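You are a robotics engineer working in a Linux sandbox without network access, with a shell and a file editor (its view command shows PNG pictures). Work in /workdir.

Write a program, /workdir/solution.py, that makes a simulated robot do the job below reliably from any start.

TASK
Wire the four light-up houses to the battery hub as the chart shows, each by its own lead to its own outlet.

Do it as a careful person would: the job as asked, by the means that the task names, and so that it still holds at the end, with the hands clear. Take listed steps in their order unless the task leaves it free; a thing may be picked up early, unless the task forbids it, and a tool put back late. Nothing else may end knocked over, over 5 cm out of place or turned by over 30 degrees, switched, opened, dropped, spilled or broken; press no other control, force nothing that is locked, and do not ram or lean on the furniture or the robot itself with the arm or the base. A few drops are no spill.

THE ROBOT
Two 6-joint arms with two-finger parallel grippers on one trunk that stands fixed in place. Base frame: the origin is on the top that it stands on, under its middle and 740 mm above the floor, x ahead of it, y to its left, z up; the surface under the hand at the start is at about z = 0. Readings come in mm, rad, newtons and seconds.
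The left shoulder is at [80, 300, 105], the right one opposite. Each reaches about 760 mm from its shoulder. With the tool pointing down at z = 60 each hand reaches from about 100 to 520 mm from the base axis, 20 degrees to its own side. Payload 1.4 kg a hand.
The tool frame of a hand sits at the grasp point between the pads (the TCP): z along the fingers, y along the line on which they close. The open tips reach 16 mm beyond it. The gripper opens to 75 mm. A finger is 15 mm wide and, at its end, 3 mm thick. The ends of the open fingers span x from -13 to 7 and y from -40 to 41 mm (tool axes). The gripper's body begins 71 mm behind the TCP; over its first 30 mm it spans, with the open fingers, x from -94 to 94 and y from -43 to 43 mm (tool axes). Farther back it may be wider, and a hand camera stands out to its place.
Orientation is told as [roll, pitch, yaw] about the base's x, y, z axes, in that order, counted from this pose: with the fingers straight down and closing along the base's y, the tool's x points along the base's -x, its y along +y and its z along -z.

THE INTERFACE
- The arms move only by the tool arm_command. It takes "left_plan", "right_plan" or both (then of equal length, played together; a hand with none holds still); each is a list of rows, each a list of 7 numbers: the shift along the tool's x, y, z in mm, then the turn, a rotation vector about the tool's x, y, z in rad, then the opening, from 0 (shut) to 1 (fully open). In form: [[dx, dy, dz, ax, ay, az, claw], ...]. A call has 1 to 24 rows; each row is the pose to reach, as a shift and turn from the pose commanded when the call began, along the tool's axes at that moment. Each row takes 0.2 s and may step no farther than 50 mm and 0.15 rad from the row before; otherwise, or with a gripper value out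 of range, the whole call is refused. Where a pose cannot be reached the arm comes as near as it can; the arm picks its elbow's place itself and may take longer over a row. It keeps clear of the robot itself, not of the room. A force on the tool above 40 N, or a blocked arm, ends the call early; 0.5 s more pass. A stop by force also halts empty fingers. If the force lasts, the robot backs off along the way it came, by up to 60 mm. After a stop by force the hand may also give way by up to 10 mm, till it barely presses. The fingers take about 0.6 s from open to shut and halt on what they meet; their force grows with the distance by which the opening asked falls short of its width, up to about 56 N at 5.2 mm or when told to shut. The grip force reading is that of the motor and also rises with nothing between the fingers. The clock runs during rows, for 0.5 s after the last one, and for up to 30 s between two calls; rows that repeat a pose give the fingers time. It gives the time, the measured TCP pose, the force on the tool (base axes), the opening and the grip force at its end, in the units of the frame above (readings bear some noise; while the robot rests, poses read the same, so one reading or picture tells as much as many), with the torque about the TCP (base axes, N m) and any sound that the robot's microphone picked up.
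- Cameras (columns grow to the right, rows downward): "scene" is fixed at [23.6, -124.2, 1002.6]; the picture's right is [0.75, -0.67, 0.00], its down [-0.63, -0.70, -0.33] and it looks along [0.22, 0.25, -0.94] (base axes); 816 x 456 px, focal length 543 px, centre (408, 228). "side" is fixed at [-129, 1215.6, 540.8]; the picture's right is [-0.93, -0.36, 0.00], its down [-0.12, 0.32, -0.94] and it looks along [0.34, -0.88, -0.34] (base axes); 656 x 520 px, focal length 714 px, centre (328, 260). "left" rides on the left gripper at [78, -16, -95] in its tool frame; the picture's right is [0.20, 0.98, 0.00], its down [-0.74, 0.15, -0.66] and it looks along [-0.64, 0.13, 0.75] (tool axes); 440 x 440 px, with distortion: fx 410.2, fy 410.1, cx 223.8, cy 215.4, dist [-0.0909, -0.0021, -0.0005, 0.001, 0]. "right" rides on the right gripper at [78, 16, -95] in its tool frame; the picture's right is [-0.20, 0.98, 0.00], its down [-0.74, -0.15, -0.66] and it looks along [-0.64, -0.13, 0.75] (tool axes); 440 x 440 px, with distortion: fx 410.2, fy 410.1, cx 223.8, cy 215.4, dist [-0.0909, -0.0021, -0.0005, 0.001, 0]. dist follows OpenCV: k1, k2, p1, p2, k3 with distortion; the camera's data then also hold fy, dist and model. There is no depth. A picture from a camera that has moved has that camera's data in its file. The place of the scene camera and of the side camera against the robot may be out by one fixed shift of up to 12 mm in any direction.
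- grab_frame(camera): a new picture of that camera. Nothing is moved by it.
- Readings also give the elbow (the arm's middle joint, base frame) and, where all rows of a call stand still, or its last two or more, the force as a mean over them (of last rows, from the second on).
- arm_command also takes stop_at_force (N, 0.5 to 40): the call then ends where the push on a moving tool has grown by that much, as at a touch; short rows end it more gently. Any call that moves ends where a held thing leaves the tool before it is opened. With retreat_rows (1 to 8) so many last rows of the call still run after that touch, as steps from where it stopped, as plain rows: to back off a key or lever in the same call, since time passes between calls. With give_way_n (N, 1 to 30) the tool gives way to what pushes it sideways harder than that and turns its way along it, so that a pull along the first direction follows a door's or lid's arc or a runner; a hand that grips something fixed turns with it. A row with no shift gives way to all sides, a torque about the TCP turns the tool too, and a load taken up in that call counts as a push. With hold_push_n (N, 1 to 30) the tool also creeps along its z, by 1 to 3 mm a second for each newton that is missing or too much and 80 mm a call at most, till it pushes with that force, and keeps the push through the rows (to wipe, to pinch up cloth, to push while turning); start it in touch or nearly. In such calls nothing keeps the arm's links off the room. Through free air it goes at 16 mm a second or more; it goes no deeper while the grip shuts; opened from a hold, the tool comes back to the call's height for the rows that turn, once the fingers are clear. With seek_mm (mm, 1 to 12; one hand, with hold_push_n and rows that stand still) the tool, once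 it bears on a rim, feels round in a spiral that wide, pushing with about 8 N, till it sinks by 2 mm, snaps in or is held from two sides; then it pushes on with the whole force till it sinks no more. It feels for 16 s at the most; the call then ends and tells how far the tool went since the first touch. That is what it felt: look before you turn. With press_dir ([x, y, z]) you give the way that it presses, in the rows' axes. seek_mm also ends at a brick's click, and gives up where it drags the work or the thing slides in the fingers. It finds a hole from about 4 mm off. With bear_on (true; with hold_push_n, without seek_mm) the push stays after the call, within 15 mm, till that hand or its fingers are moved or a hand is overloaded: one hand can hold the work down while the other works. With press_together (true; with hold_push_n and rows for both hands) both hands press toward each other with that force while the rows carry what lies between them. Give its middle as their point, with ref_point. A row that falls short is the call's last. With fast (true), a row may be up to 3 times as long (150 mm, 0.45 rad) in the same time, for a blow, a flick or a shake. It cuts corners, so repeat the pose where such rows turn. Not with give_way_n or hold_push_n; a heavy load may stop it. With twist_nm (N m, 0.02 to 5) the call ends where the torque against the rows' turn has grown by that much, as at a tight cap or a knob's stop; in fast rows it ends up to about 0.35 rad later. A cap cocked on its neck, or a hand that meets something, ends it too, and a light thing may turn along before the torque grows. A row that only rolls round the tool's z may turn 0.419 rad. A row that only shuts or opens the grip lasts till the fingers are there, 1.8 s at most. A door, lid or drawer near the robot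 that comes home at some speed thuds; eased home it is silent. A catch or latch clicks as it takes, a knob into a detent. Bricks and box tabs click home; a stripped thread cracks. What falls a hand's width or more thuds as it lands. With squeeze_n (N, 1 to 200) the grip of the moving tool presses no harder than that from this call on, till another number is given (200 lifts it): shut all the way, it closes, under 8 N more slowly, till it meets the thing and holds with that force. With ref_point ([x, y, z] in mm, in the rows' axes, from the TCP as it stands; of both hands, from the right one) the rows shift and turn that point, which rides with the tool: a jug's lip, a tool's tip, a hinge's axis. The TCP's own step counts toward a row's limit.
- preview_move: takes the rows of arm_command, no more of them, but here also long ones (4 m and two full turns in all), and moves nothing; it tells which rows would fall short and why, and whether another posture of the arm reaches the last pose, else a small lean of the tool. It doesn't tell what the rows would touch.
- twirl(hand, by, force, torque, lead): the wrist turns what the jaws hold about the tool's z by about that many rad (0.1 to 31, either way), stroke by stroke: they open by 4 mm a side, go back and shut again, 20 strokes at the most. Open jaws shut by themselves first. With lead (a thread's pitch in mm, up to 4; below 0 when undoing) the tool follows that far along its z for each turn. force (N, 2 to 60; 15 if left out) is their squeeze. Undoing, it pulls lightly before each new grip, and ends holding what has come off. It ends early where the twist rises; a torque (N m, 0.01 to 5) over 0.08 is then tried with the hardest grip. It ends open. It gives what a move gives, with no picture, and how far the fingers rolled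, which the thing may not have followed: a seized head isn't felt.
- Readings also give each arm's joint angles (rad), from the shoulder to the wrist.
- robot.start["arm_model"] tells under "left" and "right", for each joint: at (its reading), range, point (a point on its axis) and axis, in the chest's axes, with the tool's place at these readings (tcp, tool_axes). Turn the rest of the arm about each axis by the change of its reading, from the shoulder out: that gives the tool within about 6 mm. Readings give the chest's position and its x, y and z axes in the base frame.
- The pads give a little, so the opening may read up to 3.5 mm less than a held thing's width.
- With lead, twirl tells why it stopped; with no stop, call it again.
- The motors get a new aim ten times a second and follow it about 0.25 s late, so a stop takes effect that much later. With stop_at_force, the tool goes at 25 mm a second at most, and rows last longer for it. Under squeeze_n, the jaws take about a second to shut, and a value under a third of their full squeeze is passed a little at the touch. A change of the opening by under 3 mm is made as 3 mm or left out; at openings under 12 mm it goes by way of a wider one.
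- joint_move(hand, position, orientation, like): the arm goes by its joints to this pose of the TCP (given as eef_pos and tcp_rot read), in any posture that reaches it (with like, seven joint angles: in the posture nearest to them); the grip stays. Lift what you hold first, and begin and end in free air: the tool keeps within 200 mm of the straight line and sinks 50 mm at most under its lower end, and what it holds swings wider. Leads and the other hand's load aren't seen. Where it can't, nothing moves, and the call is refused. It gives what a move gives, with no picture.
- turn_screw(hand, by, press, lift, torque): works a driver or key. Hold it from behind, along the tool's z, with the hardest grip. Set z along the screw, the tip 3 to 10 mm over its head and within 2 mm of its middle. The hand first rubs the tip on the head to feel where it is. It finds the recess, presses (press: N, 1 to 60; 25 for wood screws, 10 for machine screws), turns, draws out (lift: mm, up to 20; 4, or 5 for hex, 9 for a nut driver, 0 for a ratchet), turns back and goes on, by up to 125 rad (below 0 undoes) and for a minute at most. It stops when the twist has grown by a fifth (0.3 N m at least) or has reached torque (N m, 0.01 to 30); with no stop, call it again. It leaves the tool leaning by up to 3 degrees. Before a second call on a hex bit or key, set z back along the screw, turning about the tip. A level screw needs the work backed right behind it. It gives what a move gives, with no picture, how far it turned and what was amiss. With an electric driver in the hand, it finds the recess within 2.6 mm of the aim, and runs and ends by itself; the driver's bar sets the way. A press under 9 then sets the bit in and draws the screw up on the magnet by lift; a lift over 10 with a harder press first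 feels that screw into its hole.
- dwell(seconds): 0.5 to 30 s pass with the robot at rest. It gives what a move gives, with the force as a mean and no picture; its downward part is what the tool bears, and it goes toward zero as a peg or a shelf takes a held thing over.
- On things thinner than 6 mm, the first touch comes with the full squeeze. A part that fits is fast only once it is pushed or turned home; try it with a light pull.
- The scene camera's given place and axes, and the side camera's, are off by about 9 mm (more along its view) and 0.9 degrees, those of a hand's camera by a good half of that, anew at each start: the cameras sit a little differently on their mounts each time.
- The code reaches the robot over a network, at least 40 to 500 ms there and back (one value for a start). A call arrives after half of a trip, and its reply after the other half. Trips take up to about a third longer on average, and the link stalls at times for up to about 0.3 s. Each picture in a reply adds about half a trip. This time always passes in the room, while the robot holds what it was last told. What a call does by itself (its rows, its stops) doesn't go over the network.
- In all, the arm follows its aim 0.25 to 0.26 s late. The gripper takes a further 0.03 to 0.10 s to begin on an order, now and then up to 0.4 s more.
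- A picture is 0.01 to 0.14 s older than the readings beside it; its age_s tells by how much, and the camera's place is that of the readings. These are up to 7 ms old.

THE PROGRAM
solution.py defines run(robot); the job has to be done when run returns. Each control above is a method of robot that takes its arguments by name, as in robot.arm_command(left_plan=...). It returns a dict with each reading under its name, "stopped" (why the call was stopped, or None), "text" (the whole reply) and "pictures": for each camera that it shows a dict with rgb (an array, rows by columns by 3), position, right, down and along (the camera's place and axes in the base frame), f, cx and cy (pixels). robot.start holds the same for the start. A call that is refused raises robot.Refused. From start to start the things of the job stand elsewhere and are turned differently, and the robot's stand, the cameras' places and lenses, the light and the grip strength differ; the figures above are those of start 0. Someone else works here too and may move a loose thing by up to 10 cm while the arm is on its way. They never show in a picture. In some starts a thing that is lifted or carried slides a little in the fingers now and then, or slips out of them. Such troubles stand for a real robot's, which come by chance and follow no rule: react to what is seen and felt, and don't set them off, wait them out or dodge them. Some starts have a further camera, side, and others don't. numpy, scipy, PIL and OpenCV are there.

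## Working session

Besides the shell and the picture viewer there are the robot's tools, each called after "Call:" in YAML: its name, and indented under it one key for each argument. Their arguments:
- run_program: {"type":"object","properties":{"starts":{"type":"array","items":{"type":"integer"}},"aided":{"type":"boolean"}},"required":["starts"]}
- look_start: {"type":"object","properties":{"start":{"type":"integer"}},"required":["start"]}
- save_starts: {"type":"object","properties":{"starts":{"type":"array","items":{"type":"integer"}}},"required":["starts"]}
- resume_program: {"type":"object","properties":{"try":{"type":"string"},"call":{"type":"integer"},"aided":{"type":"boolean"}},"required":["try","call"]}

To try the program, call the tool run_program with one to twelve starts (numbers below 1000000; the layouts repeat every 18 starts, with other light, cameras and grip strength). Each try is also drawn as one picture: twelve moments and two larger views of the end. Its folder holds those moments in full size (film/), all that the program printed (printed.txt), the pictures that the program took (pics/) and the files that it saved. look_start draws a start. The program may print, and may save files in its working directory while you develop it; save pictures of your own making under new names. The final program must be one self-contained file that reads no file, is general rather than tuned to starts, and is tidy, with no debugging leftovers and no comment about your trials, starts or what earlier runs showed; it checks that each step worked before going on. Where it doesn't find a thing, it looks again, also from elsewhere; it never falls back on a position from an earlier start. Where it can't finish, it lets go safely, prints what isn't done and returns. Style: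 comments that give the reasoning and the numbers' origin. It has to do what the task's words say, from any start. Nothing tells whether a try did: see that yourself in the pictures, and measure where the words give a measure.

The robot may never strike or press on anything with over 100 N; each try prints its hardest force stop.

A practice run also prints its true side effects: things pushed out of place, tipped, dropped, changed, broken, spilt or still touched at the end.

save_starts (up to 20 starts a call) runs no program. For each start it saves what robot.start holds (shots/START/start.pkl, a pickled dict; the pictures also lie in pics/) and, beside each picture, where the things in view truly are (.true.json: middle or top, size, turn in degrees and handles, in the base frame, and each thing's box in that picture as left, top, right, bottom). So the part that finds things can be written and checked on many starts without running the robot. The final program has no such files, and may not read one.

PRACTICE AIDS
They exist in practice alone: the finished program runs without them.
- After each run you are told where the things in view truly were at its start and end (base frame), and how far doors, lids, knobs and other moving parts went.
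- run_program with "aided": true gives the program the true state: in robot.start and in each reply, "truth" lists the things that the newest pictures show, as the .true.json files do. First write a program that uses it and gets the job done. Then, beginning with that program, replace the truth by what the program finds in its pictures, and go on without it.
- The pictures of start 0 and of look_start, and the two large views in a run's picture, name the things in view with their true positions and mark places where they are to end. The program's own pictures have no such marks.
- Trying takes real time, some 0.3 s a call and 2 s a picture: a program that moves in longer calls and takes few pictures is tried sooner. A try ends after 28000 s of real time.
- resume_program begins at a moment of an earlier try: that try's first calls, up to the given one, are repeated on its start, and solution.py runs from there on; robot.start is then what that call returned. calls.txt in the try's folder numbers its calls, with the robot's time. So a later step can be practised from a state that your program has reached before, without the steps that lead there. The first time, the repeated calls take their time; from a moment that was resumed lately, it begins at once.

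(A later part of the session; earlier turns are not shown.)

```bash
cd /workdir && cat parts/f_room*
```

```text
# ---------------------------------------------------------------- what is known of the table

class Fixture:
    """The hub or a house."""

    def __init__(self, shape):
        self.shape, self.pose, self.weight = shape, None, 0
        self.front = np.zeros((0, 3))       # colours seen on a house's front

    def blocks(self):
        if self.shape is hub_shape:
            return [(self.pose, (0, -HUB_HALF, 0), (HUB_DEPTH, HUB_HALF, FIXTURE_TOP))]
        return [(self.pose, (0, -PLINTH_HALF, 0), (PLINTH_DEPTH, PLINTH_HALF, FIXTURE_TOP)),
                (self.pose, (FRONT_X, -FRONT_HALF, 0), (PLINTH_DEPTH, FRONT_HALF, EAVES_Z)),
                (self.pose, (FRONT_X, -FRONT_HALF / 2, 0), (PLINTH_DEPTH, FRONT_HALF / 2, RIDGE_Z))]


class Socket:
    def __init__(self, name, fixture, place, colour):
        self.name, self.fixture, self.colour = name, fixture, colour
        self.home = Pose(place - X * PLUG_FRONT)        # a seated plug, in the fixture's frame
        self.filled = False     # a plug sticks in it
        self.depth = 0.0        # how far its pin is in
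        self.checked = False    # seen so since the hands last moved a lead
        self.pushes = 0

    @property
    def shallow(self):
        """The last look, from above, is good to 0.5 mm: what it finds drawn out a little is pushed once more."""
        return self.filled and self.depth < (PIN_LENGTH - 0.9 if self.checked and self.pushes < 2 else PIN_HOME)

    @property
    def seat(self):
        return self.fixture.pose @ self.home


class Plug:
    """A plug that lies loose; sureness tells how clearly its two ends were told apart."""

    def __init__(self, colour, pose, sureness=0.2):
        self.colour, self.pose, self.sureness = colour, pose, sureness
        self.covered = False        # by its own lead

    def update(self, fit):
        if self.pose.R[:, 0] @ fit.pose.R[:, 0] > -0.5:
            self.pose, self.sureness = fit.pose, max(self.sureness, fit.sureness)
        elif fit.sureness >= self.sureness:
            self.pose, self.sureness = fit.pose, fit.sureness
        else:
            self.pose, self.sureness = fit.reverse, self.sureness - fit.sureness


class Room:
    # The arms' bases and the pole of the scene camera between them.
    STAND = [(Pose([60, y, 0]), (-60, -60, 0), (60, 60, 170)) for y in (-300, 300)] + [
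        (Pose(), (-60, -50, 0), (45, 50, 900))]

    def __init__(self):
        self.hub, self.houses, self.sockets, self.plugs = None, [], [], []
        self.span = (-np.inf, np.inf)       # the stretch of table, in y, that the job takes up
        self.cells = np.array(list(itertools.product(range(100, 481, 5), range(-800, 801, 5), [3])), float)
        self.cords = {colour: np.zeros(len(self.cells)) for colour in COLOURS}

    @property
    def fixtures(self):
        return self.houses + [self.hub] * (self.hub is not None)

    def open_sockets(self, colour):
        return [s for s in self.sockets if s.colour == colour and not s.filled]

    def anchored(self):
        return {s.colour for s in self.sockets if s.filled}

    def missing(self, colour):
        return len(self.loose(colour)) < len(self.open_sockets(colour))

    def loose(self, colour):
        return [p for p in self.plugs if p.colour == colour]

    def exposure(self, colours, points):
        """From 0 to 1: how surely one of these leads, once wired, covers these points.
        Its cord springs into a bow before its sockets: half an ellipse, give or take 45 mm."""
        inside = np.full(len(points), -np.inf)
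        for colour in colours:
            a, b = (s.seat.at(-X * PIN_TIP) for s in self.sockets if s.colour == colour)
            depth = np.sqrt(max(2 * (CORD_LENGTH / np.pi) ** 2 - norm(b - a) ** 2 / 4, 0))
            angle = np.linspace(0, np.pi, 20)
            bow = (a + b) / 2 + np.outer(np.cos(angle), b - a) / 2 - np.outer(np.sin(angle), X * depth)
            outline = np.float32(np.vstack([bow, a + 99 * X, b + 99 * X])[:, :2])
            inside = np.maximum(inside, [cv2.pointPolygonTest(outline, tuple(p[:2]), True) for p in np.array(points).tolist()])
        return ramp(inside, -65, -25)

    def open_spots(self):
        """A grid of places for a plug in the open, between the row and the robot."""
        spots = self.cells[(self.cells[:, :2] % 20 == 0).all(axis=1)] * [1, 1, 0] + Z * PLUG_HALF
        spots = spots[(abs(self.before_row(spots) - 165) < 90) & (spots[:, 1] > self.span[0] + 70) & (spots[:, 1] < self.span[1] - 70)]
        for pose, _, _ in self.STAND:
            spots = spots[np.linalg.norm(spots - pose.p, axis=1) > 170]
        return spots

    def crowding(self, colour, points):
        """How much of this lead's cord was last seen round each point: 1 for a cord through it."""
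        cord = self.cells[self.cords[colour] > 0.5]
        return np.exp(-(np.linalg.norm(points[:, None] - cord, axis=2) / 25) ** 2).sum(axis=1) / 12

    def parking(self, colour, start, earlier):
        """Free spots to which a plug may be moved from this pose, and what speaks against
        each: the bows of the leads that are wired earlier, the way there, and its cord
        being drawn over other plugs or shoved among the things beyond the row's ends."""
        middle, half, spots = np.mean(self.span), np.ptp(self.span) / 2, self.open_spots()
        for socket in self.sockets:
            if socket.filled and socket.colour == colour:
                spots = spots[np.linalg.norm(spots - socket.seat.p, axis=1) < 0.7 * CORD_LENGTH]
        fold = -start.R[:, 0] * CORD_LENGTH / 2
        cords = np.linspace(spots, start.p + fold, 12)
        costs = (8 * self.exposure(earlier, spots) + np.linalg.norm(spots - start.p, axis=1) / 100
                 + np.maximum(abs(spots[:, 1] + fold[1] - middle) - half, 0) / 50)
        for other in self.plugs:
            if norm(other.pose.p - start.p) > 10:
                apart = np.linalg.norm(cords - other.pose.p, axis=2)
                costs += 20 * (apart[0] < 45) + (0.4 if other.colour == colour else 1.2) * ramp(apart.min(axis=0), 50, 25)
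        return spots, costs

    def lead_order(self, colours):
        """Loose plugs have to make way for each lead's bow. Gives the order with the least of that."""
        wired = [c for c in COLOURS if c not in colours]

        @functools.cache
        def effort(colour, earlier):
            return sum(self.exposure(earlier, [p.pose.p])[0] * (1 + self.parking(colour, p.pose, [*wired, *earlier])[1].min(initial=9))
                       for p in self.loose(colour))

        costs = {order: sum(effort(c, frozenset(order[:k])) for k, c in enumerate(order)) for order in itertools.permutations(colours)}
        log("NOTE orders", [(''.join(c[0] for c in o), round(float(costs[o]), 1)) for o in sorted(costs, key=costs.get)[:4]])
        return list(min(costs, key=costs.get))

    def overhung(self, point, reach):
        return any(s.filled and norm((s.seat.p - point)[:2]) < reach for s in self.sockets)

    def drop(self, plug):
        self.plugs = [p for p in self.plugs if p is not plug]

    def forget(self, colour):
        self.plugs = [p for p in self.plugs if p.colour != colour]

    def stirred(self):
        """A lead is being moved, and it may drag others along."""
        for socket in self.sockets:
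            socket.checked = False
        for plug in self.plugs:
            plug.covered = False

    def before_row(self, points):
        """How far these points lie before the faces with the sockets."""
        faces = np.array(sorted((f.pose.p for f in self.fixtures), key=lambda p: p[1]))
        return np.interp(points[..., 1], faces[:, 1], faces[:, 0]) - points[..., 0]

    def obstacles(self, but=None):
        """A function that gives points' distances from all that a hand must not meet."""
        blocks = self.STAND + [b for f in self.fixtures for b in f.blocks()]
        plugs = [p.pose for p in self.plugs if p is not but] + [s.seat for s in self.sockets if s.filled and s is not but]
        blocks += [(pose, -half, half) for pose in plugs
                   for half in np.array([(PLUG_FRONT, PLUG_HALF, PLUG_HALF), (PIN_TIP, 3, 3)])]
        if np.isfinite(self.span).all():
            # Other things stand beyond the row's ends, none higher than a house's eaves.
            blocks += [(Pose(Y * self.span[0]), (120, -900, 0), (900, 0, EAVES_Z)),
                       (Pose(Y * self.span[1]), (120, 0, 0), (900, 900, EAVES_Z)),
                       (self.hub.pose, (110, -900, 0), (300, 900, 400))]       # the chart and the wall
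        low, high = (np.array([b[k] for b in blocks], float) for k in (1, 2))
        axes = np.array([b[0].R for b in blocks])
        centres = np.array([b[0].at(c) for b, c in zip(blocks, (low + high) / 2)])

        def distances(points):
            out = abs((points - centres[:, None]) @ axes) - (high - low)[:, None] / 2
            return (np.linalg.norm(np.maximum(out, 0), axis=2) + np.minimum(out.max(axis=2), 0)).min(axis=0)
        return distances

    @staticmethod
    def plain(view, points):
        """Would a plug that lay at these points show whole and large enough?"""
        points = np.atleast_2d(points)
        near = (points - view.pose.p) @ view.pose.R[:, 2] < view.f[0] / 1.1
        return near & view.sees(points[:, None] + box((-20, -20, 0), (20, 20, 0))[::2]).all(axis=1) & view.sees(points)

    def note(self, view):
        """Brings the loose plugs and the cords up to date from a picture, and
        gives the plugs that it shows."""
        shown = []
        depth = (self.cells - view.pose.p) @ view.pose.R[:, 2]
        seen = view.sees(self.cells) & (depth > 50) & (depth < 400) & (self.before_row(self.cells) > 15)
        uv = view.project(self.cells[seen])
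        for colour in COLOURS:
            if seen.any():
                self.cords[colour][seen] = sample(cv2.dilate(view.strands(colour), np.ones((5, 5))), uv)
            wanted = len(self.open_sockets(colour)) if self.sockets else 2
            found = [f for f in find_plugs(view, colour) if self.may_be_loose(view, f, colour)] if wanted else []
            found = sorted(found, key=lambda fit: -fit.rating)[:wanted]
            old, new = self.loose(colour), []
            for fit in found:
                plug = min(old, key=lambda p: norm(p.pose.p - fit.pose.p), default=None)
                if plug is not None and norm(plug.pose.p - fit.pose.p) < 20:
                    old.remove(plug)
                    plug.update(fit)
                else:
                    plug = Plug(colour, fit.pose, fit.sureness)
                new.append(plug)
            shown += new
            # If that makes too many, the one nearest to a newcomer is where that has come from.
            old.sort(key=lambda p: -min([norm(p.pose.p - f.pose.p) for f in found] or [0]))
            new += [p for p in old if not self.plain(view, p.pose.p)[0]]
            self.plugs = [p for p in self.plugs if p.colour != colour] + new[:wanted]
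            log("   note", colour, [(f.pose.p.round(), round(np.degrees(f.pose.heading)), round(float(f.rating), 2), f.count) for f in found], when=found)
        return shown

    def may_be_loose(self, view, fit, colour):
        """Whole plugs rate over 0.8, bits of white things up to 0.7. Less will do
        where a plug is known to lie, as a cord may cover some of it."""
        place = fit.pose.p
        known = any(norm(p.pose.p - place) < 10 for p in self.loose(colour))
        return (fit.rating > (0.72 if colour == "white" and not known else 0.6) and fit.count > 30 and self.before_row(place) > 0
                and self.span[0] - 60 < place[1] < self.span[1] + 60
                and not any(norm(view.project(s.seat.p) - view.project(place)) < 10 * view.scale(s.seat.p)
                            for s in self.sockets if s.filled and s.colour == colour))


# ---------------------------------------------------------------- getting about

class Hands:
    """Both arms; one works while the other waits out of its way."""
    TRAVEL_Z = 85       # a held plug clears the plinths, and has not far to fall

    def __init__(self, robot, room):
        self.room, self.arms = room, [Arm(robot, side) for side in ("left", "right")]
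        self.calibration = Calibration(self.arms)
        self.busy = None

    def clearance(self, arm, opening, but=None):
        """A function that gives a pose's clearance; the hand may come to rest turned
        by two degrees about its fingertips."""
        points, distances = hand_points(arm.mount, opening), self.room.obstacles(but)
        doubt = 0.035 * np.linalg.norm(points - Z * 16, axis=1)
        return lambda pose: float((distances(pose.at(points)) - doubt).min())

    def way(self, arm, goal, opening, but=None):
        """The stops on the shortest clear way to a pose, or None."""
        clearance = self.clearance(arm, max(opening, arm.width), but)
        needed = min(8, clearance(arm.pose), clearance(goal)) - 2
        lowest = self.TRAVEL_Z if norm((goal.p - arm.pose.p)[:2]) > 60 else 0

        def by_ways(pose):
            shifts = {(dx, 0, max(0, z - pose.p[2])) for dx in (0, -70, 70) for z in (lowest, 135, 185)}
            return [pose.moved(shift) for shift in sorted(shifts) if arm.kin.solve(pose.moved(shift))[1] > 0.02] or [pose]

        def clear(stops):
            q = arm.q
            for a, b in zip([arm.pose] + stops, stops):
                try:
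                    route = arm.kin.route(a, q, b, 200)
                except Trouble:
                    return False
                q = route[-1]
                if any(clearance(arm.kin.forward(step)[0]) < needed for step in route):
                    return False
            return True

        middle = [[], [hand_pose(arm.kin.base + [270, 0, 150], 0, 0.3)]]
        ways = [[a] * (norm(a.p - arm.pose.p) > 5) + m + [b] * (norm(b.p - goal.p) > 5) + [goal]
                for a, m, b in itertools.product(by_ways(arm.pose), middle, by_ways(goal))]
        ways.sort(key=lambda stops: sum(norm(a.p - b.p) + 10 for a, b in zip([arm.pose] + stops, stops)))
        return next((stops for stops in ways[:60] if clear(stops)), None)

    def travel(self, arm, goal, opening=None, but=None):
        """Takes a hand to a pose, first parking the other."""
        if self.busy not in (None, arm):
            self.park(self.busy)
        opening = arm.opening if opening is None else opening
        stops = self.way(arm, goal, opening, but)
        if stops is None:
            raise Trouble(f"no clear way for the {arm.side} hand")
        self.busy = arm
        for stop in stops:
            if opening == 0 and arm.width > 5:
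                arm.carry(stop)
            else:
                arm.move(stop, opening=opening)
        log("  travel", arm.side, len(stops), "legs to", goal.p.round(), "miss", (arm.pose.p - goal.p).round(1))

    def park(self, arm):
        """High over its own side of the table."""
        out = np.sign(arm.kin.base[1])
        self.travel(arm, hand_pose(arm.kin.base + [190, 170 * out, 200], 0.7 * out, 0.35))
        self.busy = None

    def look_at(self, point, distance=250, tilts=(0.15, 0.3, 0.0, 0.45, -0.2, -0.4), heading=None, turn=0.0, above=0.33,
                opening=75, arms=None):
        """A view with this point above the picture's middle (by that tangent), where
        the fingers don't hide it; along the heading if there is one, else along the arm."""
        options = []
        for arm, (rank, tilt), aside, farther in itertools.product(arms or self.arms, enumerate(tilts), np.arange(-6, 7) / 4, (0, 80)):
            if heading is None or abs(aside) < 0.8:
                axes = hand_pose(point, turn + aside + (arm.kin.bearing(point) if heading is None else heading), tilt).R
                ray = arm.eye.R @ [0, -above, 1] / np.hypot(above, 1)
                pose = Pose(point - axes @ (arm.eye.p + (distance + farther) * ray), axes)
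                cost = 0.4 * rank + abs(aside) * (1 if heading is None else 3) + 1.2 * (arm is not self.busy) + farther / 10
                options.append((cost, arm, pose))
        clearances, vain = {arm: self.clearance(arm, opening) for arm in self.arms}, 0
        for _, arm, pose in sorted(options, key=lambda option: option[0]):
            if vain < 3 and clearances[arm](pose) > 10 and arm.kin.solve(pose)[1] > 0.05 and self.way(arm, pose, opening):
                try:
                    self.travel(arm, pose, opening)
                    return arm.look()
                except Trouble as trouble:
                    log("SETBACK in look", trouble)
                    vain += 1
        return None
```

```bash
cd /workdir && cat parts/h_job*
```

```text
# ---------------------------------------------------------------- the wiring

class Grip:
    """A way to take a plug by its flanks, or a cord. The fingers tilt toward the pin
    (or, turned, toward the cord) and may lean aside to keep off a plinth."""
    PLUG_IN_TILT = 0.5      # less, and the fingers' beaks meet the house; more, and the camera nears the table

    def __init__(self, tilt, turned=False, lean=0.0, opening=34):
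        # The fingertips end by the body's middle, their lowest corner 3.6 mm over the table: above the cords.
        hand = hand_pose([2 * np.cos(tilt) - 16 * np.sin(tilt) - 1.6, 0,
                          16 * np.cos(tilt) + max(7 * np.sin(tilt), -3 * np.sin(tilt)) - 3.9 + 12 * abs(lean)], 0, tilt)
        self.facing = Pose(R=rot(Z * np.pi * turned))
        self.tool = self.facing @ Pose(R=rot(X * lean)) @ hand
        self.held = (self.facing @ hand).inv()      # the pads roll the plug square to them
        self.tilt, self.opening = tilt, opening
        self.plugs_in = tilt == self.PLUG_IN_TILT and not turned
        self.cost = 3 * abs(lean) + (34 - opening) / 16 + (self.PLUG_IN_TILT - tilt) + 0.9 * turned
        self.name = f"tilt {tilt} turned {turned} lean {lean} open {opening}"  # DEBUG

    def on(self, plug, up=0, along=0):
        return (plug @ Pose(X * along) @ self.tool).moved(Z * up)

    def over(self, plug):
        """From here the camera has the plug just above the fingertips."""
        return self.on(plug, 42).moved(-30 * self.tilt * (plug @ self.facing).R[:, 0])


# Close to an arm's base, the hand has to lean away from it.
GRIPS = [Grip(tilt, turned, lean, opening) for tilt in (0.5, 0.3, 0.1, -0.15, -0.35) for turned in (False, True)
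         for lean, opening in ((0, 34), (0, 26), (-0.15, 26), (0.15, 26), (-0.3, 26), (0.3, 26))]
PLAIN_GRIP = GRIPS[0]
# A cord lies lower than a plug's middle, so that these bring the fingertips down to the table.
CORD_GRIPS = [Grip(tilt, turned, 0, 17) for tilt in (0.3, 0.1, 0.5, -0.2) for turned in (False, True)]


class Job:
    def __init__(self, robot):
        self.room = Room()
        self.hands = Hands(robot, self.room)
        self.held = None            # a held plug's pose in the tool's frame
        self.order = []             # the leads in the order of wiring
        self.lead = None            # the one whose turn it is
        self.colour = None          # the one in hand, or about to be
        self.last_seen = None       # its plug's pose when it last lay on the table
        self.tries = 0              # since a plug went in
        self.clearings = {}         # by colour: moves to make way for this lead
        self.chance = np.random.default_rng(0)

    # ---- looking

    def survey(self):
        for arm in self.hands.arms:
            with contextlib.suppress(Trouble):      # clear of the table, and bent enough to go anywhere
                arm.move(Pose(arm.pose.p + [-30, 0, 35], rot(-Y * 0.25) @ arm.pose.R))
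            for retry in range(4):
                if arm.eye is None:
                    arm.move(hand_pose(arm.kin.base + [250, -60 * retry * np.sign(arm.kin.base[1]), 140], 0, 0.15))
                    arm.find_camera()
            if arm.eye is None:
                raise Trouble(f"the {arm.side} camera does not show the fingers")
        self.hands.park(self.hands.arms[1])
        self.hands.busy = self.hands.arms[0]
        find_fixtures(self.hands, self.room)
        read_chart(self.hands, self.room)

    def sight(self, view, fixture, guess):
        """The fit of a fixture in this view."""
        fit = fit_shape(view, fixture.shape, guess, spread_of([3, 3, 3, 0.02, 0.02, 0.02]), (8, 6, 4, 3, 2, 2))
        if fit.support < 0.8:
            fits = search(view, fixture.shape, [guess.moved(Y * y) for y in (-10, 10)])
            fit = max([fit] + [f for f in fits if norm(f.pose.p - guess.p) < 35], key=lambda f: f.support * min(f.count, 60))
        taken = [(fit.pose @ s.home).at(part) for s in self.room.sockets if s.fixture is fixture and s.filled
                 for part in (PLUG_BODY, PLUG_BOOT)]
        fit = fit_shape(view.hiding(taken, 3), fixture.shape, fit.pose, spread_of([3, 3, 3, 0.03, 0.03, 0.03]), (3, 2, 2))
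        log("    sight", show(fit.pose), round(fit.support, 2), fit.count)
        if fit.support < 0.62 or fit.count < 30:
            raise Trouble("a socket could not be made out")
        return fit

    def check_hold(self, arm, view, fresh=False):
        """Is the plug still held, and how? The pads fix its y, its roll and its yaw."""
        if not 11.5 < arm.width < 15.5:
            raise Trouble(f"the {self.colour} plug is not held well: the fingers are {arm.width:.1f} mm apart")
        shape, guess = held_shape(self.colour, view.tool), view.tool @ self.held
        known = fit_shape(view.whole, shape, guess, spread_of([0.1] * 3 + [0.002] * 3), (2,))
        best = known
        if fresh or known.support < 0.75:
            free = spread_of([3, 0.15, 3, 0.03, 0.08, 0.015], guess.R)
            best = fit_shape(view.whole, shape, guess, free, (6, 4, 3, 2, 2))
            if best.support < 0.7:
                begins = [guess @ Pose([x, 0, z], rot(Y * pitch))
                          for x, z, pitch in itertools.product((-5, 0, 5), (-3, 0, 3), (-0.25, 0, 0.25))]
                best = max([best] + [fit_shape(view.whole, shape, b, free, (6, 4, 3, 2, 2)) for b in begins],
                           key=lambda fit: fit.support)
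        # A white plug before a white plinth shows few edges: only a clearly better fit means that it slid.
        if fresh or best.support > known.support + 0.15:
            self.held = view.tool.inv() @ best.pose
        log("    hold", show(PLAIN_GRIP.tool @ self.held), "w", arm.width, "known", round(known.support, 2), "best", round(best.support, 2), best.count, when=best is not known)

    def inspect(self, view, socket, guess):
        """Sees from the free hand whether a plug is in the socket and how deep;
        gives its pose and the fixture's fit."""
        fixture = self.sight(view, socket.fixture, guess)
        seat = fixture.pose @ socket.home
        along = spread_of([2, 0.5, 0.5, 0.05, 0.02, 0.02], seat.R)
        fit = max((fit_shape(view, seated_shape(socket.colour), seat @ Pose(-X * out), along, (4, 3, 2, 2))
                   for out in (0, 3.5, 7)), key=lambda f: f.support)
        inside = sample(view.likeness(socket.colour), view.project(fit.pose.at(box((-12, -4, 3), (8, 4, 7))))).mean()
        socket.filled = fit.support > 0.45 and inside > 0.4
        socket.depth = PIN_LENGTH + (seat.inv() @ fit.pose).p[0] if socket.filled else 0.0
        socket.checked = True
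        log("  inspect", socket.colour, socket.name, show(seat.inv() @ fit.pose), "support", round(fit.support, 2), fit.count, "inside", round(float(inside), 2))
        return fit.pose, fixture

    # ---- choosing

    def room_for(self, arm, grip, plug, but=None):
        """The clearance of this grip on a plug at this pose; very low if the arm
        cannot reach it, and 15 mm farther."""
        poses = [grip.on(plug), grip.over(plug)]
        outward = level(arm.kin.base, arm.kin.bearing(plug.p)).R[:, 0]
        if any(arm.kin.solve(pose.moved(15 * outward))[1] < 0.12 for pose in poses):
            return -99
        clearance = self.hands.clearance(arm, grip.opening, but)
        return min(clearance(pose) for pose in poses)

    def sockets_for(self, arm, colour):
        return [s for s in self.room.open_sockets(colour) if arm.kin.solve(PLAIN_GRIP.on(s.seat))[1] > 0.15]

    def resting_place(self, arm, held, start, but=None, taken=()):
        """A spot and a heading at which this hand can lay a plug down, and a hand that
        reaches its socket can take it up with the plain grip. A plug that only makes
        way for another lead may do without the latter, but has to get clear."""
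        room, colour = self.room, self.colour
        spots, costs = room.parking(colour, start, self.order[:self.order.index(colour)])
        costs += sum(room.crowding(c, spots) * (0.4 if c == colour else 1.4) for c in COLOURS)
        costs += sum(20 * (np.linalg.norm(spots - place.p, axis=1) < 45) for place in taken)
        if taken:       # no farther than need be, with the cord in tow
            costs += np.linalg.norm(spots - taken[-1].p, axis=1) / 50
        if colour != self.lead:
            costs += 20 * (room.exposure([self.lead], spots) > 0.35)
        seats = np.array([s.seat.p for s in room.open_sockets(colour)])
        takers = [a for a in self.hands.arms if self.sockets_for(a, colour)]
        options = []
        for spot, cost in zip(spots[costs < 20], costs[costs < 20]):
            bearings = np.array([a.kin.bearing(spot) for a in takers if norm(spot - a.kin.base) < 460])
            for heading in np.arange(-6, 7) * 0.3:
                # The plain grip works up to 1.3 rad off an arm's bearing, and the cord turns a plug back by up to 0.6.
                awkward = max(0, abs(wrap(heading - bearings)).min(initial=np.pi) - 0.7)
                options.append((cost + np.linalg.norm(seats - spot, axis=1).min() / 300 + 0.4 * abs(wrap(heading - start.heading))
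                                + awkward * (1.5 if colour == self.lead else 0.3) + 0.5 * self.whim(), level(spot, heading)))
        clearance = self.hands.clearance(arm, 34, but)
        makeshift, limit = None, np.inf if colour == self.lead or taken else 6.5
        for cost, place in sorted(options, key=lambda option: option[0]):
            if cost > limit:
                break
            hand = place @ held.inv()
            if clearance(hand) > 10 and arm.kin.solve(hand)[1] > 0.15 and arm.kin.solve(hand.moved(Z * 60))[1] > 0.05:
                if any(norm(place.p - a.kin.base) < 460 and all(
                        self.room_for(a, PLAIN_GRIP, place @ Pose(R=rot(Z * turn)), but) > 8 for turn in (-0.35, 0.35))
                        for a in takers):
                    return place
                if makeshift is None and colour != self.lead and self.room_for(arm, PLAIN_GRIP, place, but) > 15:
                    makeshift, limit = place, cost + 0.7
        return makeshift

    def choose(self, plugs):
        """Of one lead's plugs the one to take next, the hand, the grip and the socket;
        no socket if the plug is to be laid down again."""
        options, room = [], self.room
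        if self.colour == self.lead and self.tries < 6:      # others are better drawn out by their cords first
            free = [p for p in plugs if not p.covered and not room.overhung(p.pose.p, 40)]
        else:
            free = [p for p in plugs if not p.covered] or plugs
        for plug, arm, grip in itertools.product(free, self.hands.arms, GRIPS):
            clearance = self.room_for(arm, grip, plug.pose, plug)
            if clearance < -1:
                continue
            # A stretched arm is the less exact.
            cost = (grip.cost + 0.5 * max(0, 5 - clearance) + max(0, norm(plug.pose.p - arm.kin.base) - 460) / 40
                    + room.before_row(plug.pose.p) / 150 + 0.2 * (arm is not self.hands.busy) + 2 * self.whim())
            options.append((cost + 3, plug, arm, grip, None))
            for socket in self.sockets_for(arm, plug.colour) if grip.plugs_in and plug.colour == self.lead else []:
                # The lead's other plug should neither end up under this one nor be dragged along.
                apart = np.array([norm((socket.seat.at(-X * 15) - p.pose.p)[:2]) for p in plugs if p is not plug])
                options.append((cost + norm(socket.seat.p - plug.pose.p) / 400 + norm(socket.seat.p - arm.kin.base) / 200 - 2
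                                + sum(4 * ramp(apart, 55, 25) + 2 * ramp(apart, 280, 440)), plug, arm, grip, socket))
        for cost, plug, arm, grip, socket in sorted(options, key=lambda option: option[0])[:25 if self.colour == self.lead else 8]:
            if socket or self.resting_place(arm, grip.held, plug.pose, plug):
                log("CHOOSE", plug.colour, plug.pose.p.round(), round(np.degrees(plug.pose.heading)), arm.side, grip.name, socket and socket.name, round(cost, 1))
                return plug, arm, grip, socket
        log("NOTE no grip", [(p.pose.p.round(), round(np.degrees(p.pose.heading))) for p in plugs])
        return None

    def whim(self):
        """A chance cost that grows with the vain tries, so that they are not just repeated."""
        return max(0, self.tries - 2) * self.chance.random()

    # ---- handling

    def close_on(self, arm, grip, pose, locate, but, landing=0, **options):
        """From over a plug, goes down round it by sight and shuts the fingers. If they
        land off its middle, they comb along it from there. Gives the plug's pose."""
        def go(up, along, opening, enough):
            nonlocal pose
            for _ in range(4):
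                if self.hands.clearance(arm, opening, but)(grip.on(pose, up, along)) < -4:
                    raise Trouble(f"there is no room for the fingers by the {self.colour} plug")
                goal = grip.on(pose, up, along)
                arm.move(goal, 60, opening)
                held_back = norm((goal.p - arm.pose.p)[:2]) > 5
                seen = locate(arm.look(), pose)
                pose = pose.toward(seen, 0.6 if norm(seen.p - pose.p) < 6 else 1)       # one fit is 2 mm off along the view
                miss = pose.R.T @ (grip.on(pose, up, along).p - arm.pose.p)
                log("   down", up, along, "miss", miss.round(1), np.degrees(rotvec(pose.R.T @ grip.on(pose).R @ arm.pose.R.T @ pose.R)).round(1))
                if (abs(miss) < enough).all():
                    return
                up += 1.2 * held_back       # a fingertip that rubs on the table holds the soft wrist back
            if miss[2] < -5 or abs(miss[0]) > 2 * enough[0] + 2:
                raise Trouble(f"the fingers do not get down by the {self.colour} plug")

        # Still above the plug, the fingers are centred, lest one come down on it.
        go(19, landing, max(grip.opening, 26), [4, max(1.5, (grip.opening - 22) / 4), 4])
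        if landing:
            go(0, landing, grip.opening, [4, 3, 1.5])
        go(0, 0, grip.opening, [2, 3.5, 1.4])
        arm.fingers(0, **options)
        return pose

    def take_hold(self, arm, grip, pose):
        self.held = Pose((arm.pose.inv() @ pose).p * [1, 0, 1], grip.held.R)
        self.check_hold(arm, arm.look(), True)

    def pick(self, arm, plug, grip):
        def locate(view, pose):
            fit = fit_plug(view, plug.colour, pose)
            if fit.rating < 0.7:
                fit = max([fit] + [f for f in find_plugs(view, plug.colour) if norm(f.pose.p - pose.p) < 15
                                   and abs(wrap(f.pose.heading - pose.heading)) < 1], key=lambda f: f.rating)
            log("     fit", fit.pose.p.round(1), round(np.degrees(fit.pose.heading)), round(float(fit.rating), 2), fit.count)
< truncated lines 242-334 >
...2] < goal.p[2] + 10:
                    self.let_go(arm)
                    self.room.plugs.append(Plug(self.colour, place))
                    self.room.note(arm.look())
                    return
                arm.move(above, 100)
            log("NOTE spot taken")
        raise Trouble(f"there is no place to lay the {self.colour} plug")

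    def cord_paths(self):
        """Poses along the lead's cord, toward a plug that cannot be made out or taken: followed
        from that plug, else from the other end, else from wherever the cord was seen."""
        room, colour = self.room, self.lead
        boot = level(-X * (PIN_TIP + 8), np.pi)
        plugs = [p.pose for p in room.loose(colour)][::1 if self.tries % 2 else -1]
        for pose in [] if room.missing(colour) else plugs:
            yield follow_cord(self.hands, room, colour, pose @ boot, 200)[::-1]
        for pose in [s.seat for s in room.sockets if s.colour == colour and s.filled] + plugs:
            yield follow_cord(self.hands, room, colour, pose @ boot, CORD_LENGTH)
        cord = room.cells[(room.cords[colour] > 0.8) & (room.before_row(room.cells) > 60)]
        for point in self.chance.permutation(cord)[:2]:
            yield follow_cord(self.hands, room, colour, Pose(point), CORD_LENGTH, np.pi)

    def choose_pinch(self, path):
        """Where to pinch a cord near the end of this path, where to draw it, the hand and the grip."""
        room, colour = self.room, self.lead
        spots, options = room.open_spots(), []
        for back, pose in list(enumerate(path[::-1]))[4:34:2]:
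            costs = (abs(np.linalg.norm(spots - pose.p, axis=1) - 110) / 20 + 2 * room.exposure(self.order[:self.order.index(colour)], spots)
                     - (np.linalg.norm(spots - path[-1].p, axis=1) - norm(pose.p - path[-1].p)) / 30)
            for socket in room.sockets:
                if socket.colour == colour and socket.filled:       # the rest of the cord has to stay slack
                    costs += 99 * (np.linalg.norm(spots - socket.seat.p, axis=1) > CORD_LENGTH - 100 - back * CORD_STEP)
            cost = back / 10 + sum(room.crowding(c, pose.p[None])[0] * (1 if c == colour else 3) for c in COLOURS)
            options += [(cost + costs[k] + self.whim(), pose, spots[k]) for k in costs.argsort()[:6] if costs[k] < 50]
        for (_, pose, spot), grip, arm in itertools.product(sorted(options, key=lambda option: option[0]), CORD_GRIPS, self.hands.arms):
            if self.room_for(arm, grip, pose) > 4 and self.room_for(arm, grip, Pose(spot + Z * 15, pose.R)) > 4:
                return pose, spot, arm, grip
        return None

    def draw_out(self):
        """Pinches the lead's cord near such a plug and drags that into the open."""
        def locate(view, pose):
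            found, score = on_cord(view, colour, pose, 9.6, 0.4)
            log("     cord", found.p.round(1), round(np.degrees(found.heading)), round(score, 2))
            return found if score > 0.3 else pose

        room, colour, known = self.room, self.lead, self.room.loose(self.lead)
        for path in self.cord_paths():
            if self.tries % 5 and any(p not in known for p in room.loose(colour)):
                return      # the plug has turned up on the way, or elsewhere than it was thought to lie
            pinch = self.choose_pinch(path)
            if pinch:
                break
        else:
            room.forget(colour)
            hunt(self.hands, room, colour, 99, None, 0.7 * np.sin(2 * self.tries))
            raise Trouble(f"no hand can get at the {colour} cord")
        pose, spot, arm, grip = pinch
        log("CHOOSE cord", colour, "end", path[-1].p.round(), "at", pose.p.round(), "to", spot, arm.side, grip.name)
        self.hands.travel(arm, grip.over(pose), 26)
        pose, score = on_cord(arm.look(), colour, pose, 16, 0.5)
        if score < 0.3:
            raise Trouble(f"the {colour} cord is not where it seemed to be")
        # Held this lightly, the cord slips before it tears.
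        pose = self.close_on(arm, grip, pose, locate, None, squeeze_n=8)
        log("NOTE pinched", arm.width)
        room.stirred()
        room.forget(colour)
        self.last_seen = Pose((path[-1].p + pose.p) / 2)
        if arm.width < 0.3:     # on a cord the pads read 1 mm apart
            raise Trouble(f"the fingers missed the {colour} cord")
        arm.shift(Z * 20, 60)
        arm.carry(grip.on(Pose(spot + Z * 10, pose.R)))
        self.let_go(arm, 17)

    def plug_in(self, arm, socket):
        """Lines the pin up by sight, feels it in lightly and pushes it home."""
        def goal(gap, offset=0):
            return fixture @ socket.home @ Pose(-X * (gap + PIN_LENGTH) + offset) @ self.held.inv()

        fixture, aside = socket.fixture.pose, np.zeros(3)
        self.hands.travel(arm, goal(90, Z * 25))
        self.check_carried(arm)
        for attempt in range(6):
            if self.hands.clearance(arm, 14, socket)(socket.seat @ self.held.inv()) < -3:
                raise Trouble(f"the {socket.colour} plug sits askew in the fingers")
            for step, (gap, up) in enumerate([(40, 12)] * (attempt == 0) + [(18, 0)] + [(5, 0)] * 6):
                arm.move(goal(gap, Z * up + aside), 150 if gap > 20 else 50)
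                fixture, tip = self.pin_tip(arm, socket, fixture)
                astray = norm((tip - aside)[1:])
                if gap == 5 and (astray < 0.5 + 0.1 * step or astray > 15):
                    break
            if astray > 5:
                break
            since, seat = arm.q, fixture @ socket.home @ Pose(aside)
            self.press(arm, seat, since, [(-3, 0), (-2, 0), (-1, 0), (-1, 0), (0, 0), (1, 1), (2, 1.5), (3, 2), (3, 2),
                                          (3, 2), (4, 3), (5, 4), (6.5, 5.5), (8, 7), (8, 7), (8, 7)])
            tip = self.pin_tip(arm, socket, fixture)[1]
            if tip[0] > PIN_ENTERED and norm(tip[1:]) < 4.5:
                return self.push_home(arm, socket, fixture, since)
            log("NOTE missed", tip.round(1))
            # The socket takes the pin from 2.4 mm off. Aim against the miss; where none shows, try round about.
            miss = tip[1:] if norm(tip[1:]) > 1.5 else 4 * np.array([np.sin(2.4 * attempt), np.cos(2.4 * attempt)])
            aside = np.r_[0, np.clip(0.5 * aside[1:] - 0.45 * miss, -2.5, 2.5)]
        arm.move(goal(40), 80)
        raise Trouble(f"the {socket.colour} plug did not find {socket.name}")

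    def pin_tip(self, arm, socket, fixture):
        """The fixture's pose, and the place of the held plug's tip from the socket's mouth."""
        view = arm.look()
        self.check_hold(arm, view)
        plug = view.tool @ self.held
        fixture = self.sight(view.hiding([plug.at(part) for part in (PLUG_BODY, PLUG_PIN, PLUG_BOOT)], 3),
                             socket.fixture, fixture).pose
        tip = ((fixture @ socket.home).inv() @ plug).at(X * PIN_TIP) - X * PLUG_FRONT
        log("   tip", tip.round(1), np.degrees(rotvec(((fixture @ socket.home).inv() @ plug).R)).round(1))
        return fixture, tip

    def press(self, arm, seat, since, rows):
        """Each row: how deep to aim the pin, and with what force along it."""
        aims = [arm.bent(seat @ Pose(X * (depth - PIN_LENGTH)) @ self.held.inv(), seat.R[:, 0] * force,
                         seat.at(X * PLUG_FRONT), since) for depth, force in rows]
        try:
            arm.play(aims)
        except Trouble:
            pass        # the arm takes a hard push for a block and eases off; the picture tells how far it got

    def push_home(self, arm, socket, fixture, since):
        """With the pin in the socket's mouth: short pushes, each harder, until it is home."""
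        socket.filled, socket.pushes = True, socket.pushes + 1
        try:
            for peak in (30, 36, 42):
                self.press(arm, fixture @ socket.home, since,
                           [(PIN_LENGTH, share * peak) for share in (0.3, 0.5, 0.75, 0.95, 1, 0.8, 0.5, 0.25, 0.1, 0.1)])
                log("   pushed", peak)
                if self.pin_tip(arm, socket, fixture)[1][0] > PIN_HOME:
                    break
        finally:
            self.let_go(arm)
        view = arm.look()
        self.hands.calibration.learn(view, socket.fixture, self.inspect(view, socket, fixture)[1])
        socket.checked = False
        if socket.depth < PIN_HOME:
            raise Trouble(f"the {socket.colour} plug is not home in {socket.name}")
        self.tries = 0

    def push_again(self, socket):
        """Takes hold of a plug that sticks in its socket but is not home."""
        def locate(view, _):
            nonlocal fixture
            pose, fit = self.inspect(view, socket, fixture)
            fixture = fit.pose
            return pose

        self.colour, fixture = socket.colour, socket.fixture.pose
        arm = min(self.hands.arms, key=lambda a: norm(socket.seat.p - a.kin.base))
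        self.hands.travel(arm, PLAIN_GRIP.over(socket.seat), PLAIN_GRIP.opening, socket)
        pose = locate(arm.look(), socket.seat)
        if socket.filled:
            self.last_seen = pose = self.close_on(arm, PLAIN_GRIP, pose, locate, socket)
            self.take_hold(arm, PLAIN_GRIP, pose)
            fixture = self.pin_tip(arm, socket, fixture)[0]
            self.push_home(arm, socket, fixture, arm.kin.solve(arm.pose.moved(-X * 5), arm.q)[0])

    # ---- the whole job

    def free_hand(self):
        """After a setback: lays down what is still held, and gets the fingers off the table."""
        arm = self.hands.busy
        if self.held is not None and 11.5 < arm.width < 15.5 and arm.pose.p[2] > 35:
            if self.room.before_row(arm.pose.p) < 60:       # the pin may stick in a socket
                arm.shift(-X * (70 - self.room.before_row(arm.pose.p)), 80)
            with contextlib.suppress(Trouble):
                if not self.check_carried(arm) & self.room.anchored():
                    return self.lay_down(arm)
            if self.held is not None and arm.width > 11.5:      # then it goes down where it is
                arm.shift(Z * (PLUG_HALF + 3 - (arm.pose @ self.held).p[2]), 60, False)
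        if self.held is not None:
            self.last_seen = arm.pose @ self.held
        if self.held is not None or (arm and arm.pose.p[2] < 50):
            self.let_go(arm)

    def move_one_plug(self):
        """One lead is finished before the next is begun, and the others' plugs are
        first moved from where its cord will lie: so the leads don't tangle."""
        room = self.room
        colours = [c for c in COLOURS if room.open_sockets(c)]
        if self.lead not in colours or self.tries > 8:
            for colour in colours:
                hunt(self.hands, room, colour, 4)
            order = sorted(room.lead_order(colours), key=lambda c: c == self.lead)
            self.order = [c for c in COLOURS if c not in colours] + order
            self.lead, self.last_seen, self.tries, self.clearings = order[0], None, 0, dict.fromkeys(COLOURS, 0)
        if self.last_seen:
            hunt(self.hands, room, self.colour, 3, self.last_seen.p * [1, 1, 0], 0.7 * np.sin(2 * self.tries))
        self.last_seen = choice = None
        # The last lead to be wired is moved first, so that it lies lowest.
        for self.colour in self.order[:self.order.index(self.lead):-1]:
            in_way = [p for p in room.loose(self.colour) if room.exposure([self.lead], [p.pose.p])[0] > 0.5]
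            if in_way and self.clearings[self.colour] < 4:
                choice = self.choose(in_way)
                self.clearings[self.colour] += 1 if choice else 2
                if choice:
                    break
        else:
            self.colour = self.lead
            hunt(self.hands, room, self.lead, 3, None, 0.7 * np.sin(2 * self.tries))
            self.tries += 1
            choice = self.choose(room.loose(self.lead)) if self.tries % 5 else None
        for arm in self.hands.arms:
            arm.give = 14 + 4 * max(0, self.tries - 1)      # a cord that winds round others may need a few newtons
        if choice is None:
            return self.draw_out()
        plug, arm, grip, socket = choice
        self.pick(arm, plug, grip)
        if socket:
            self.plug_in(arm, socket)
        elif self.held is not None:
            self.lay_down(arm)

    def check_fixture(self, fixture, turn):
        sockets = [s for s in self.room.sockets if s.fixture is fixture]
        view = self.hands.look_at(np.mean([s.seat.p for s in sockets], axis=0), 220, (0.15, 0.3, 0.45),
                                  fixture.pose.heading, turn, 0.3)
        if view is None:
            raise Trouble("there is no place to look at a socket from")
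        for socket in sockets:
            self.inspect(view, socket, fixture.pose)
            socket.pushes *= socket.filled

    def wire(self):
        sockets, setbacks, most = self.room.sockets, 0, 0
        for _ in range(150):
            try:
                self.free_hand()
                shallow = [s for s in sockets if s.shallow]
                emptied = [s for s in sockets if s.pushes and not s.filled]
                if shallow and setbacks % 4 < 3:
                    self.push_again(shallow[0])
                elif emptied:       # a plug that droops in the socket is hard to see from the side
                    self.check_fixture(emptied[0].fixture, 0.3 * np.sin(2 * setbacks))
                elif not all(s.filled for s in sockets):
                    self.move_one_plug()
                elif not all(s.checked for s in sockets):
                    self.check_fixture(min((s.fixture for s in sockets if not s.checked), key=lambda f: f.pose.p[1]),
                                       0.3 * np.sin(2 * setbacks))
                elif shallow:
                    self.push_again(shallow[0])
                else:
                    return
            except Trouble as trouble:
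                print("setback:", trouble)
                log("SETBACK", trouble)
                setbacks += 1
            home = sum(s.depth >= PIN_HOME for s in sockets)
            if home > most:
                setbacks, most = 0, home
            if setbacks > 24:
                return

    def finish(self):
        for _ in range(3):
            try:
                self.free_hand()
                if self.hands.busy:
                    self.hands.park(self.hands.busy)
            except Trouble as trouble:
                print("setback:", trouble)
        undone = [f"{s.colour} lead to {s.name}" for s in self.room.sockets if s.depth < PIN_HOME]
        if undone or not self.room.sockets:
            print("not done:", ", ".join(undone) or "no lead is wired")
        else:
            print("all eight plugs are home")


def run(robot):
    job = Job(robot)
    try:
        job.survey()
        job.wire()
    except Trouble as trouble:
        print("gave up:", trouble)
    job.finish()
```

```bash
cd /workdir && sed -n 238,338p parts/h_job.py
```

```text
            if fit.rating < 0.7:
                fit = max([fit] + [f for f in find_plugs(view, plug.colour) if norm(f.pose.p - pose.p) < 15
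                                   and abs(wrap(f.pose.heading - pose.heading)) < 1], key=lambda f: f.rating)
            log("     fit", fit.pose.p.round(1), round(np.degrees(fit.pose.heading)), round(float(fit.rating), 2), fit.count)
            if fit.count < 25:      # the fingers hide it
                return pose
            if fit.rating < 0.4:
                raise Trouble(f"the {plug.colour} plug is no longer where it was")
            # It lies level, unless one end rests on a cord.
            pitch = -np.arcsin(fit.pose.R[2, 0])
            return level(fit.pose.p, fit.pose.heading) @ Pose(R=rot(Y * pitch * ramp(abs(pitch), 0.04, 0.1)))

        over = grip.over(plug.pose)
        self.hands.travel(arm, over, 75 if self.hands.clearance(arm, 75, plug)(over) > 5 else max(grip.opening, 26), plug)
        view = arm.look()
        self.last_seen = plug.pose
        if plug not in self.room.note(view):
            self.room.drop(plug)
            raise Trouble(f"the {plug.colour} plug is no longer where it was")
        if self.room_for(arm, grip, plug.pose, plug) < -3:
            raise Trouble(f"the {plug.colour} plug needs another grip")
        if not plug.covered and own_lead_near(view, plug.colour, plug.pose):
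            plug.covered = True
            raise Trouble(f"the {plug.colour} lead lies over its own plug")
        self.room.drop(plug)
        clearance = self.hands.clearance(arm, grip.opening)

        def within_reach(pose):
            return clearance(pose) > -1 and arm.kin.solve(pose, arm.q)[1] > 0.1

        # The fingertips cover 20 mm of the plug's length; they land where no cord crosses.
        cords = crossings(view, plug.colour, plug.pose)
        landing = min((at for at in (0, -5, 5, -10, 10, -15, 15, -20)
                       if at == 0 or within_reach(grip.on(plug.pose, 0, at))),
                      key=lambda at: ramp(abs(cords - at), 12, 6).sum() + abs(at) / 15 + self.whim())
        log("NOTE cords", cords, "landing", landing, when=len(cords))
        pose = self.close_on(arm, grip, plug.pose, locate, None, landing)
        self.room.stirred()
        self.take_hold(arm, grip, pose)
        # Drawn back first, it comes out from under a cord or a seated plug.
        low, ahead = arm.pose.moved(Z * 3), pose.R[:, 0] * [1, 1, 0]
        if (plug.covered or (cords > landing).any() or self.room.overhung(pose.p, 55)) and within_reach(low.moved(-35 * ahead)):
            low = low.moved(-35 * ahead)
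            arm.move(low, 80)
        arm.shift(Z * 50, 120)
        hanging = self.check_carried(arm)
        if hanging & (set(COLOURS) if self.colour == self.lead else self.room.anchored()):
            # Carried along, that cord would be drawn taut round the fingers. It hangs
            # behind them, so the plug is slid on over the table to leave it there.
            ahead *= grip.facing.R[0, 0]
            onward = list(itertools.takewhile(within_reach, (low.moved(far * ahead) for far in range(30, 81, 10))))
            log("NOTE hanging", hanging, len(onward))
            if onward:
                arm.move(low, 80, learn=False)
                arm.move(onward[-1], 60, learn=False)
                arm.shift(Z * 50, 120)
                hanging = self.check_carried(arm)
        # When all else has failed, it may yet slide off on the way.
        if hanging & self.room.anchored() and self.tries < 7:
            raise Trouble(f"another cord hangs on the {self.colour} plug")

    def check_carried(self, arm):
        """Makes sure of the hold, and gives the leads that hang on the plug."""
        view = arm.look()
        self.check_hold(arm, view, True)
        return hanging_cords(view, self.colour, view.tool @ self.held)

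    def let_go(self, arm, opening=31):
        """Takes the strain off, opens just wide enough to clear a neighbour, and rises."""
        with contextlib.suppress(Trouble):
            arm.move(arm.pose, learn=False)
        self.held = None
        arm.fingers(opening, squeeze_n=200)
        ahead = arm.pose.R[:, 2] * [1, 1, 0]
        arm.shift(Z * 48 - 35 * ahead, 100)

    def lay_down(self, arm):
        """The cord may drag the lead's other plug to the chosen spot, so the hand looks
        first, and feels whether the plug gets down to the table."""
        taken = []
        for _ in range(2):
            place = self.resting_place(arm, self.held, self.last_seen, None, taken)
            if place is None:
                break
            log("  lay at", place.p, round(np.degrees(place.heading)))
            goal = place @ self.held.inv()
            # Coming in pin first leaves the cord trailing straight behind.
            above = goal.moved(Z * 40 - 25 * place.R[:, 0])
            self.hands.travel(arm, above)
            view = arm.look()
            self.room.note(view.hiding([(view.tool @ self.held).at(part) for part in (PLUG_BODY, PLUG_BOOT)], 8))
            taken.append(place)
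            if all(norm(p.pose.p - place.p) > 32 for p in self.room.plugs):
                arm.move(goal.moved(Z * 0.5), 70, learn=False)
                log("  laid high by", (arm.pose.p - goal.p).round(1))
                # A cord under it keeps it 4 mm up, a plug 15.
                if arm.pose.p[2] < goal.p[2] + 10:
                    self.let_go(arm)
                    self.room.plugs.append(Plug(self.colour, place))
                    self.room.note(arm.look())
                    return
```

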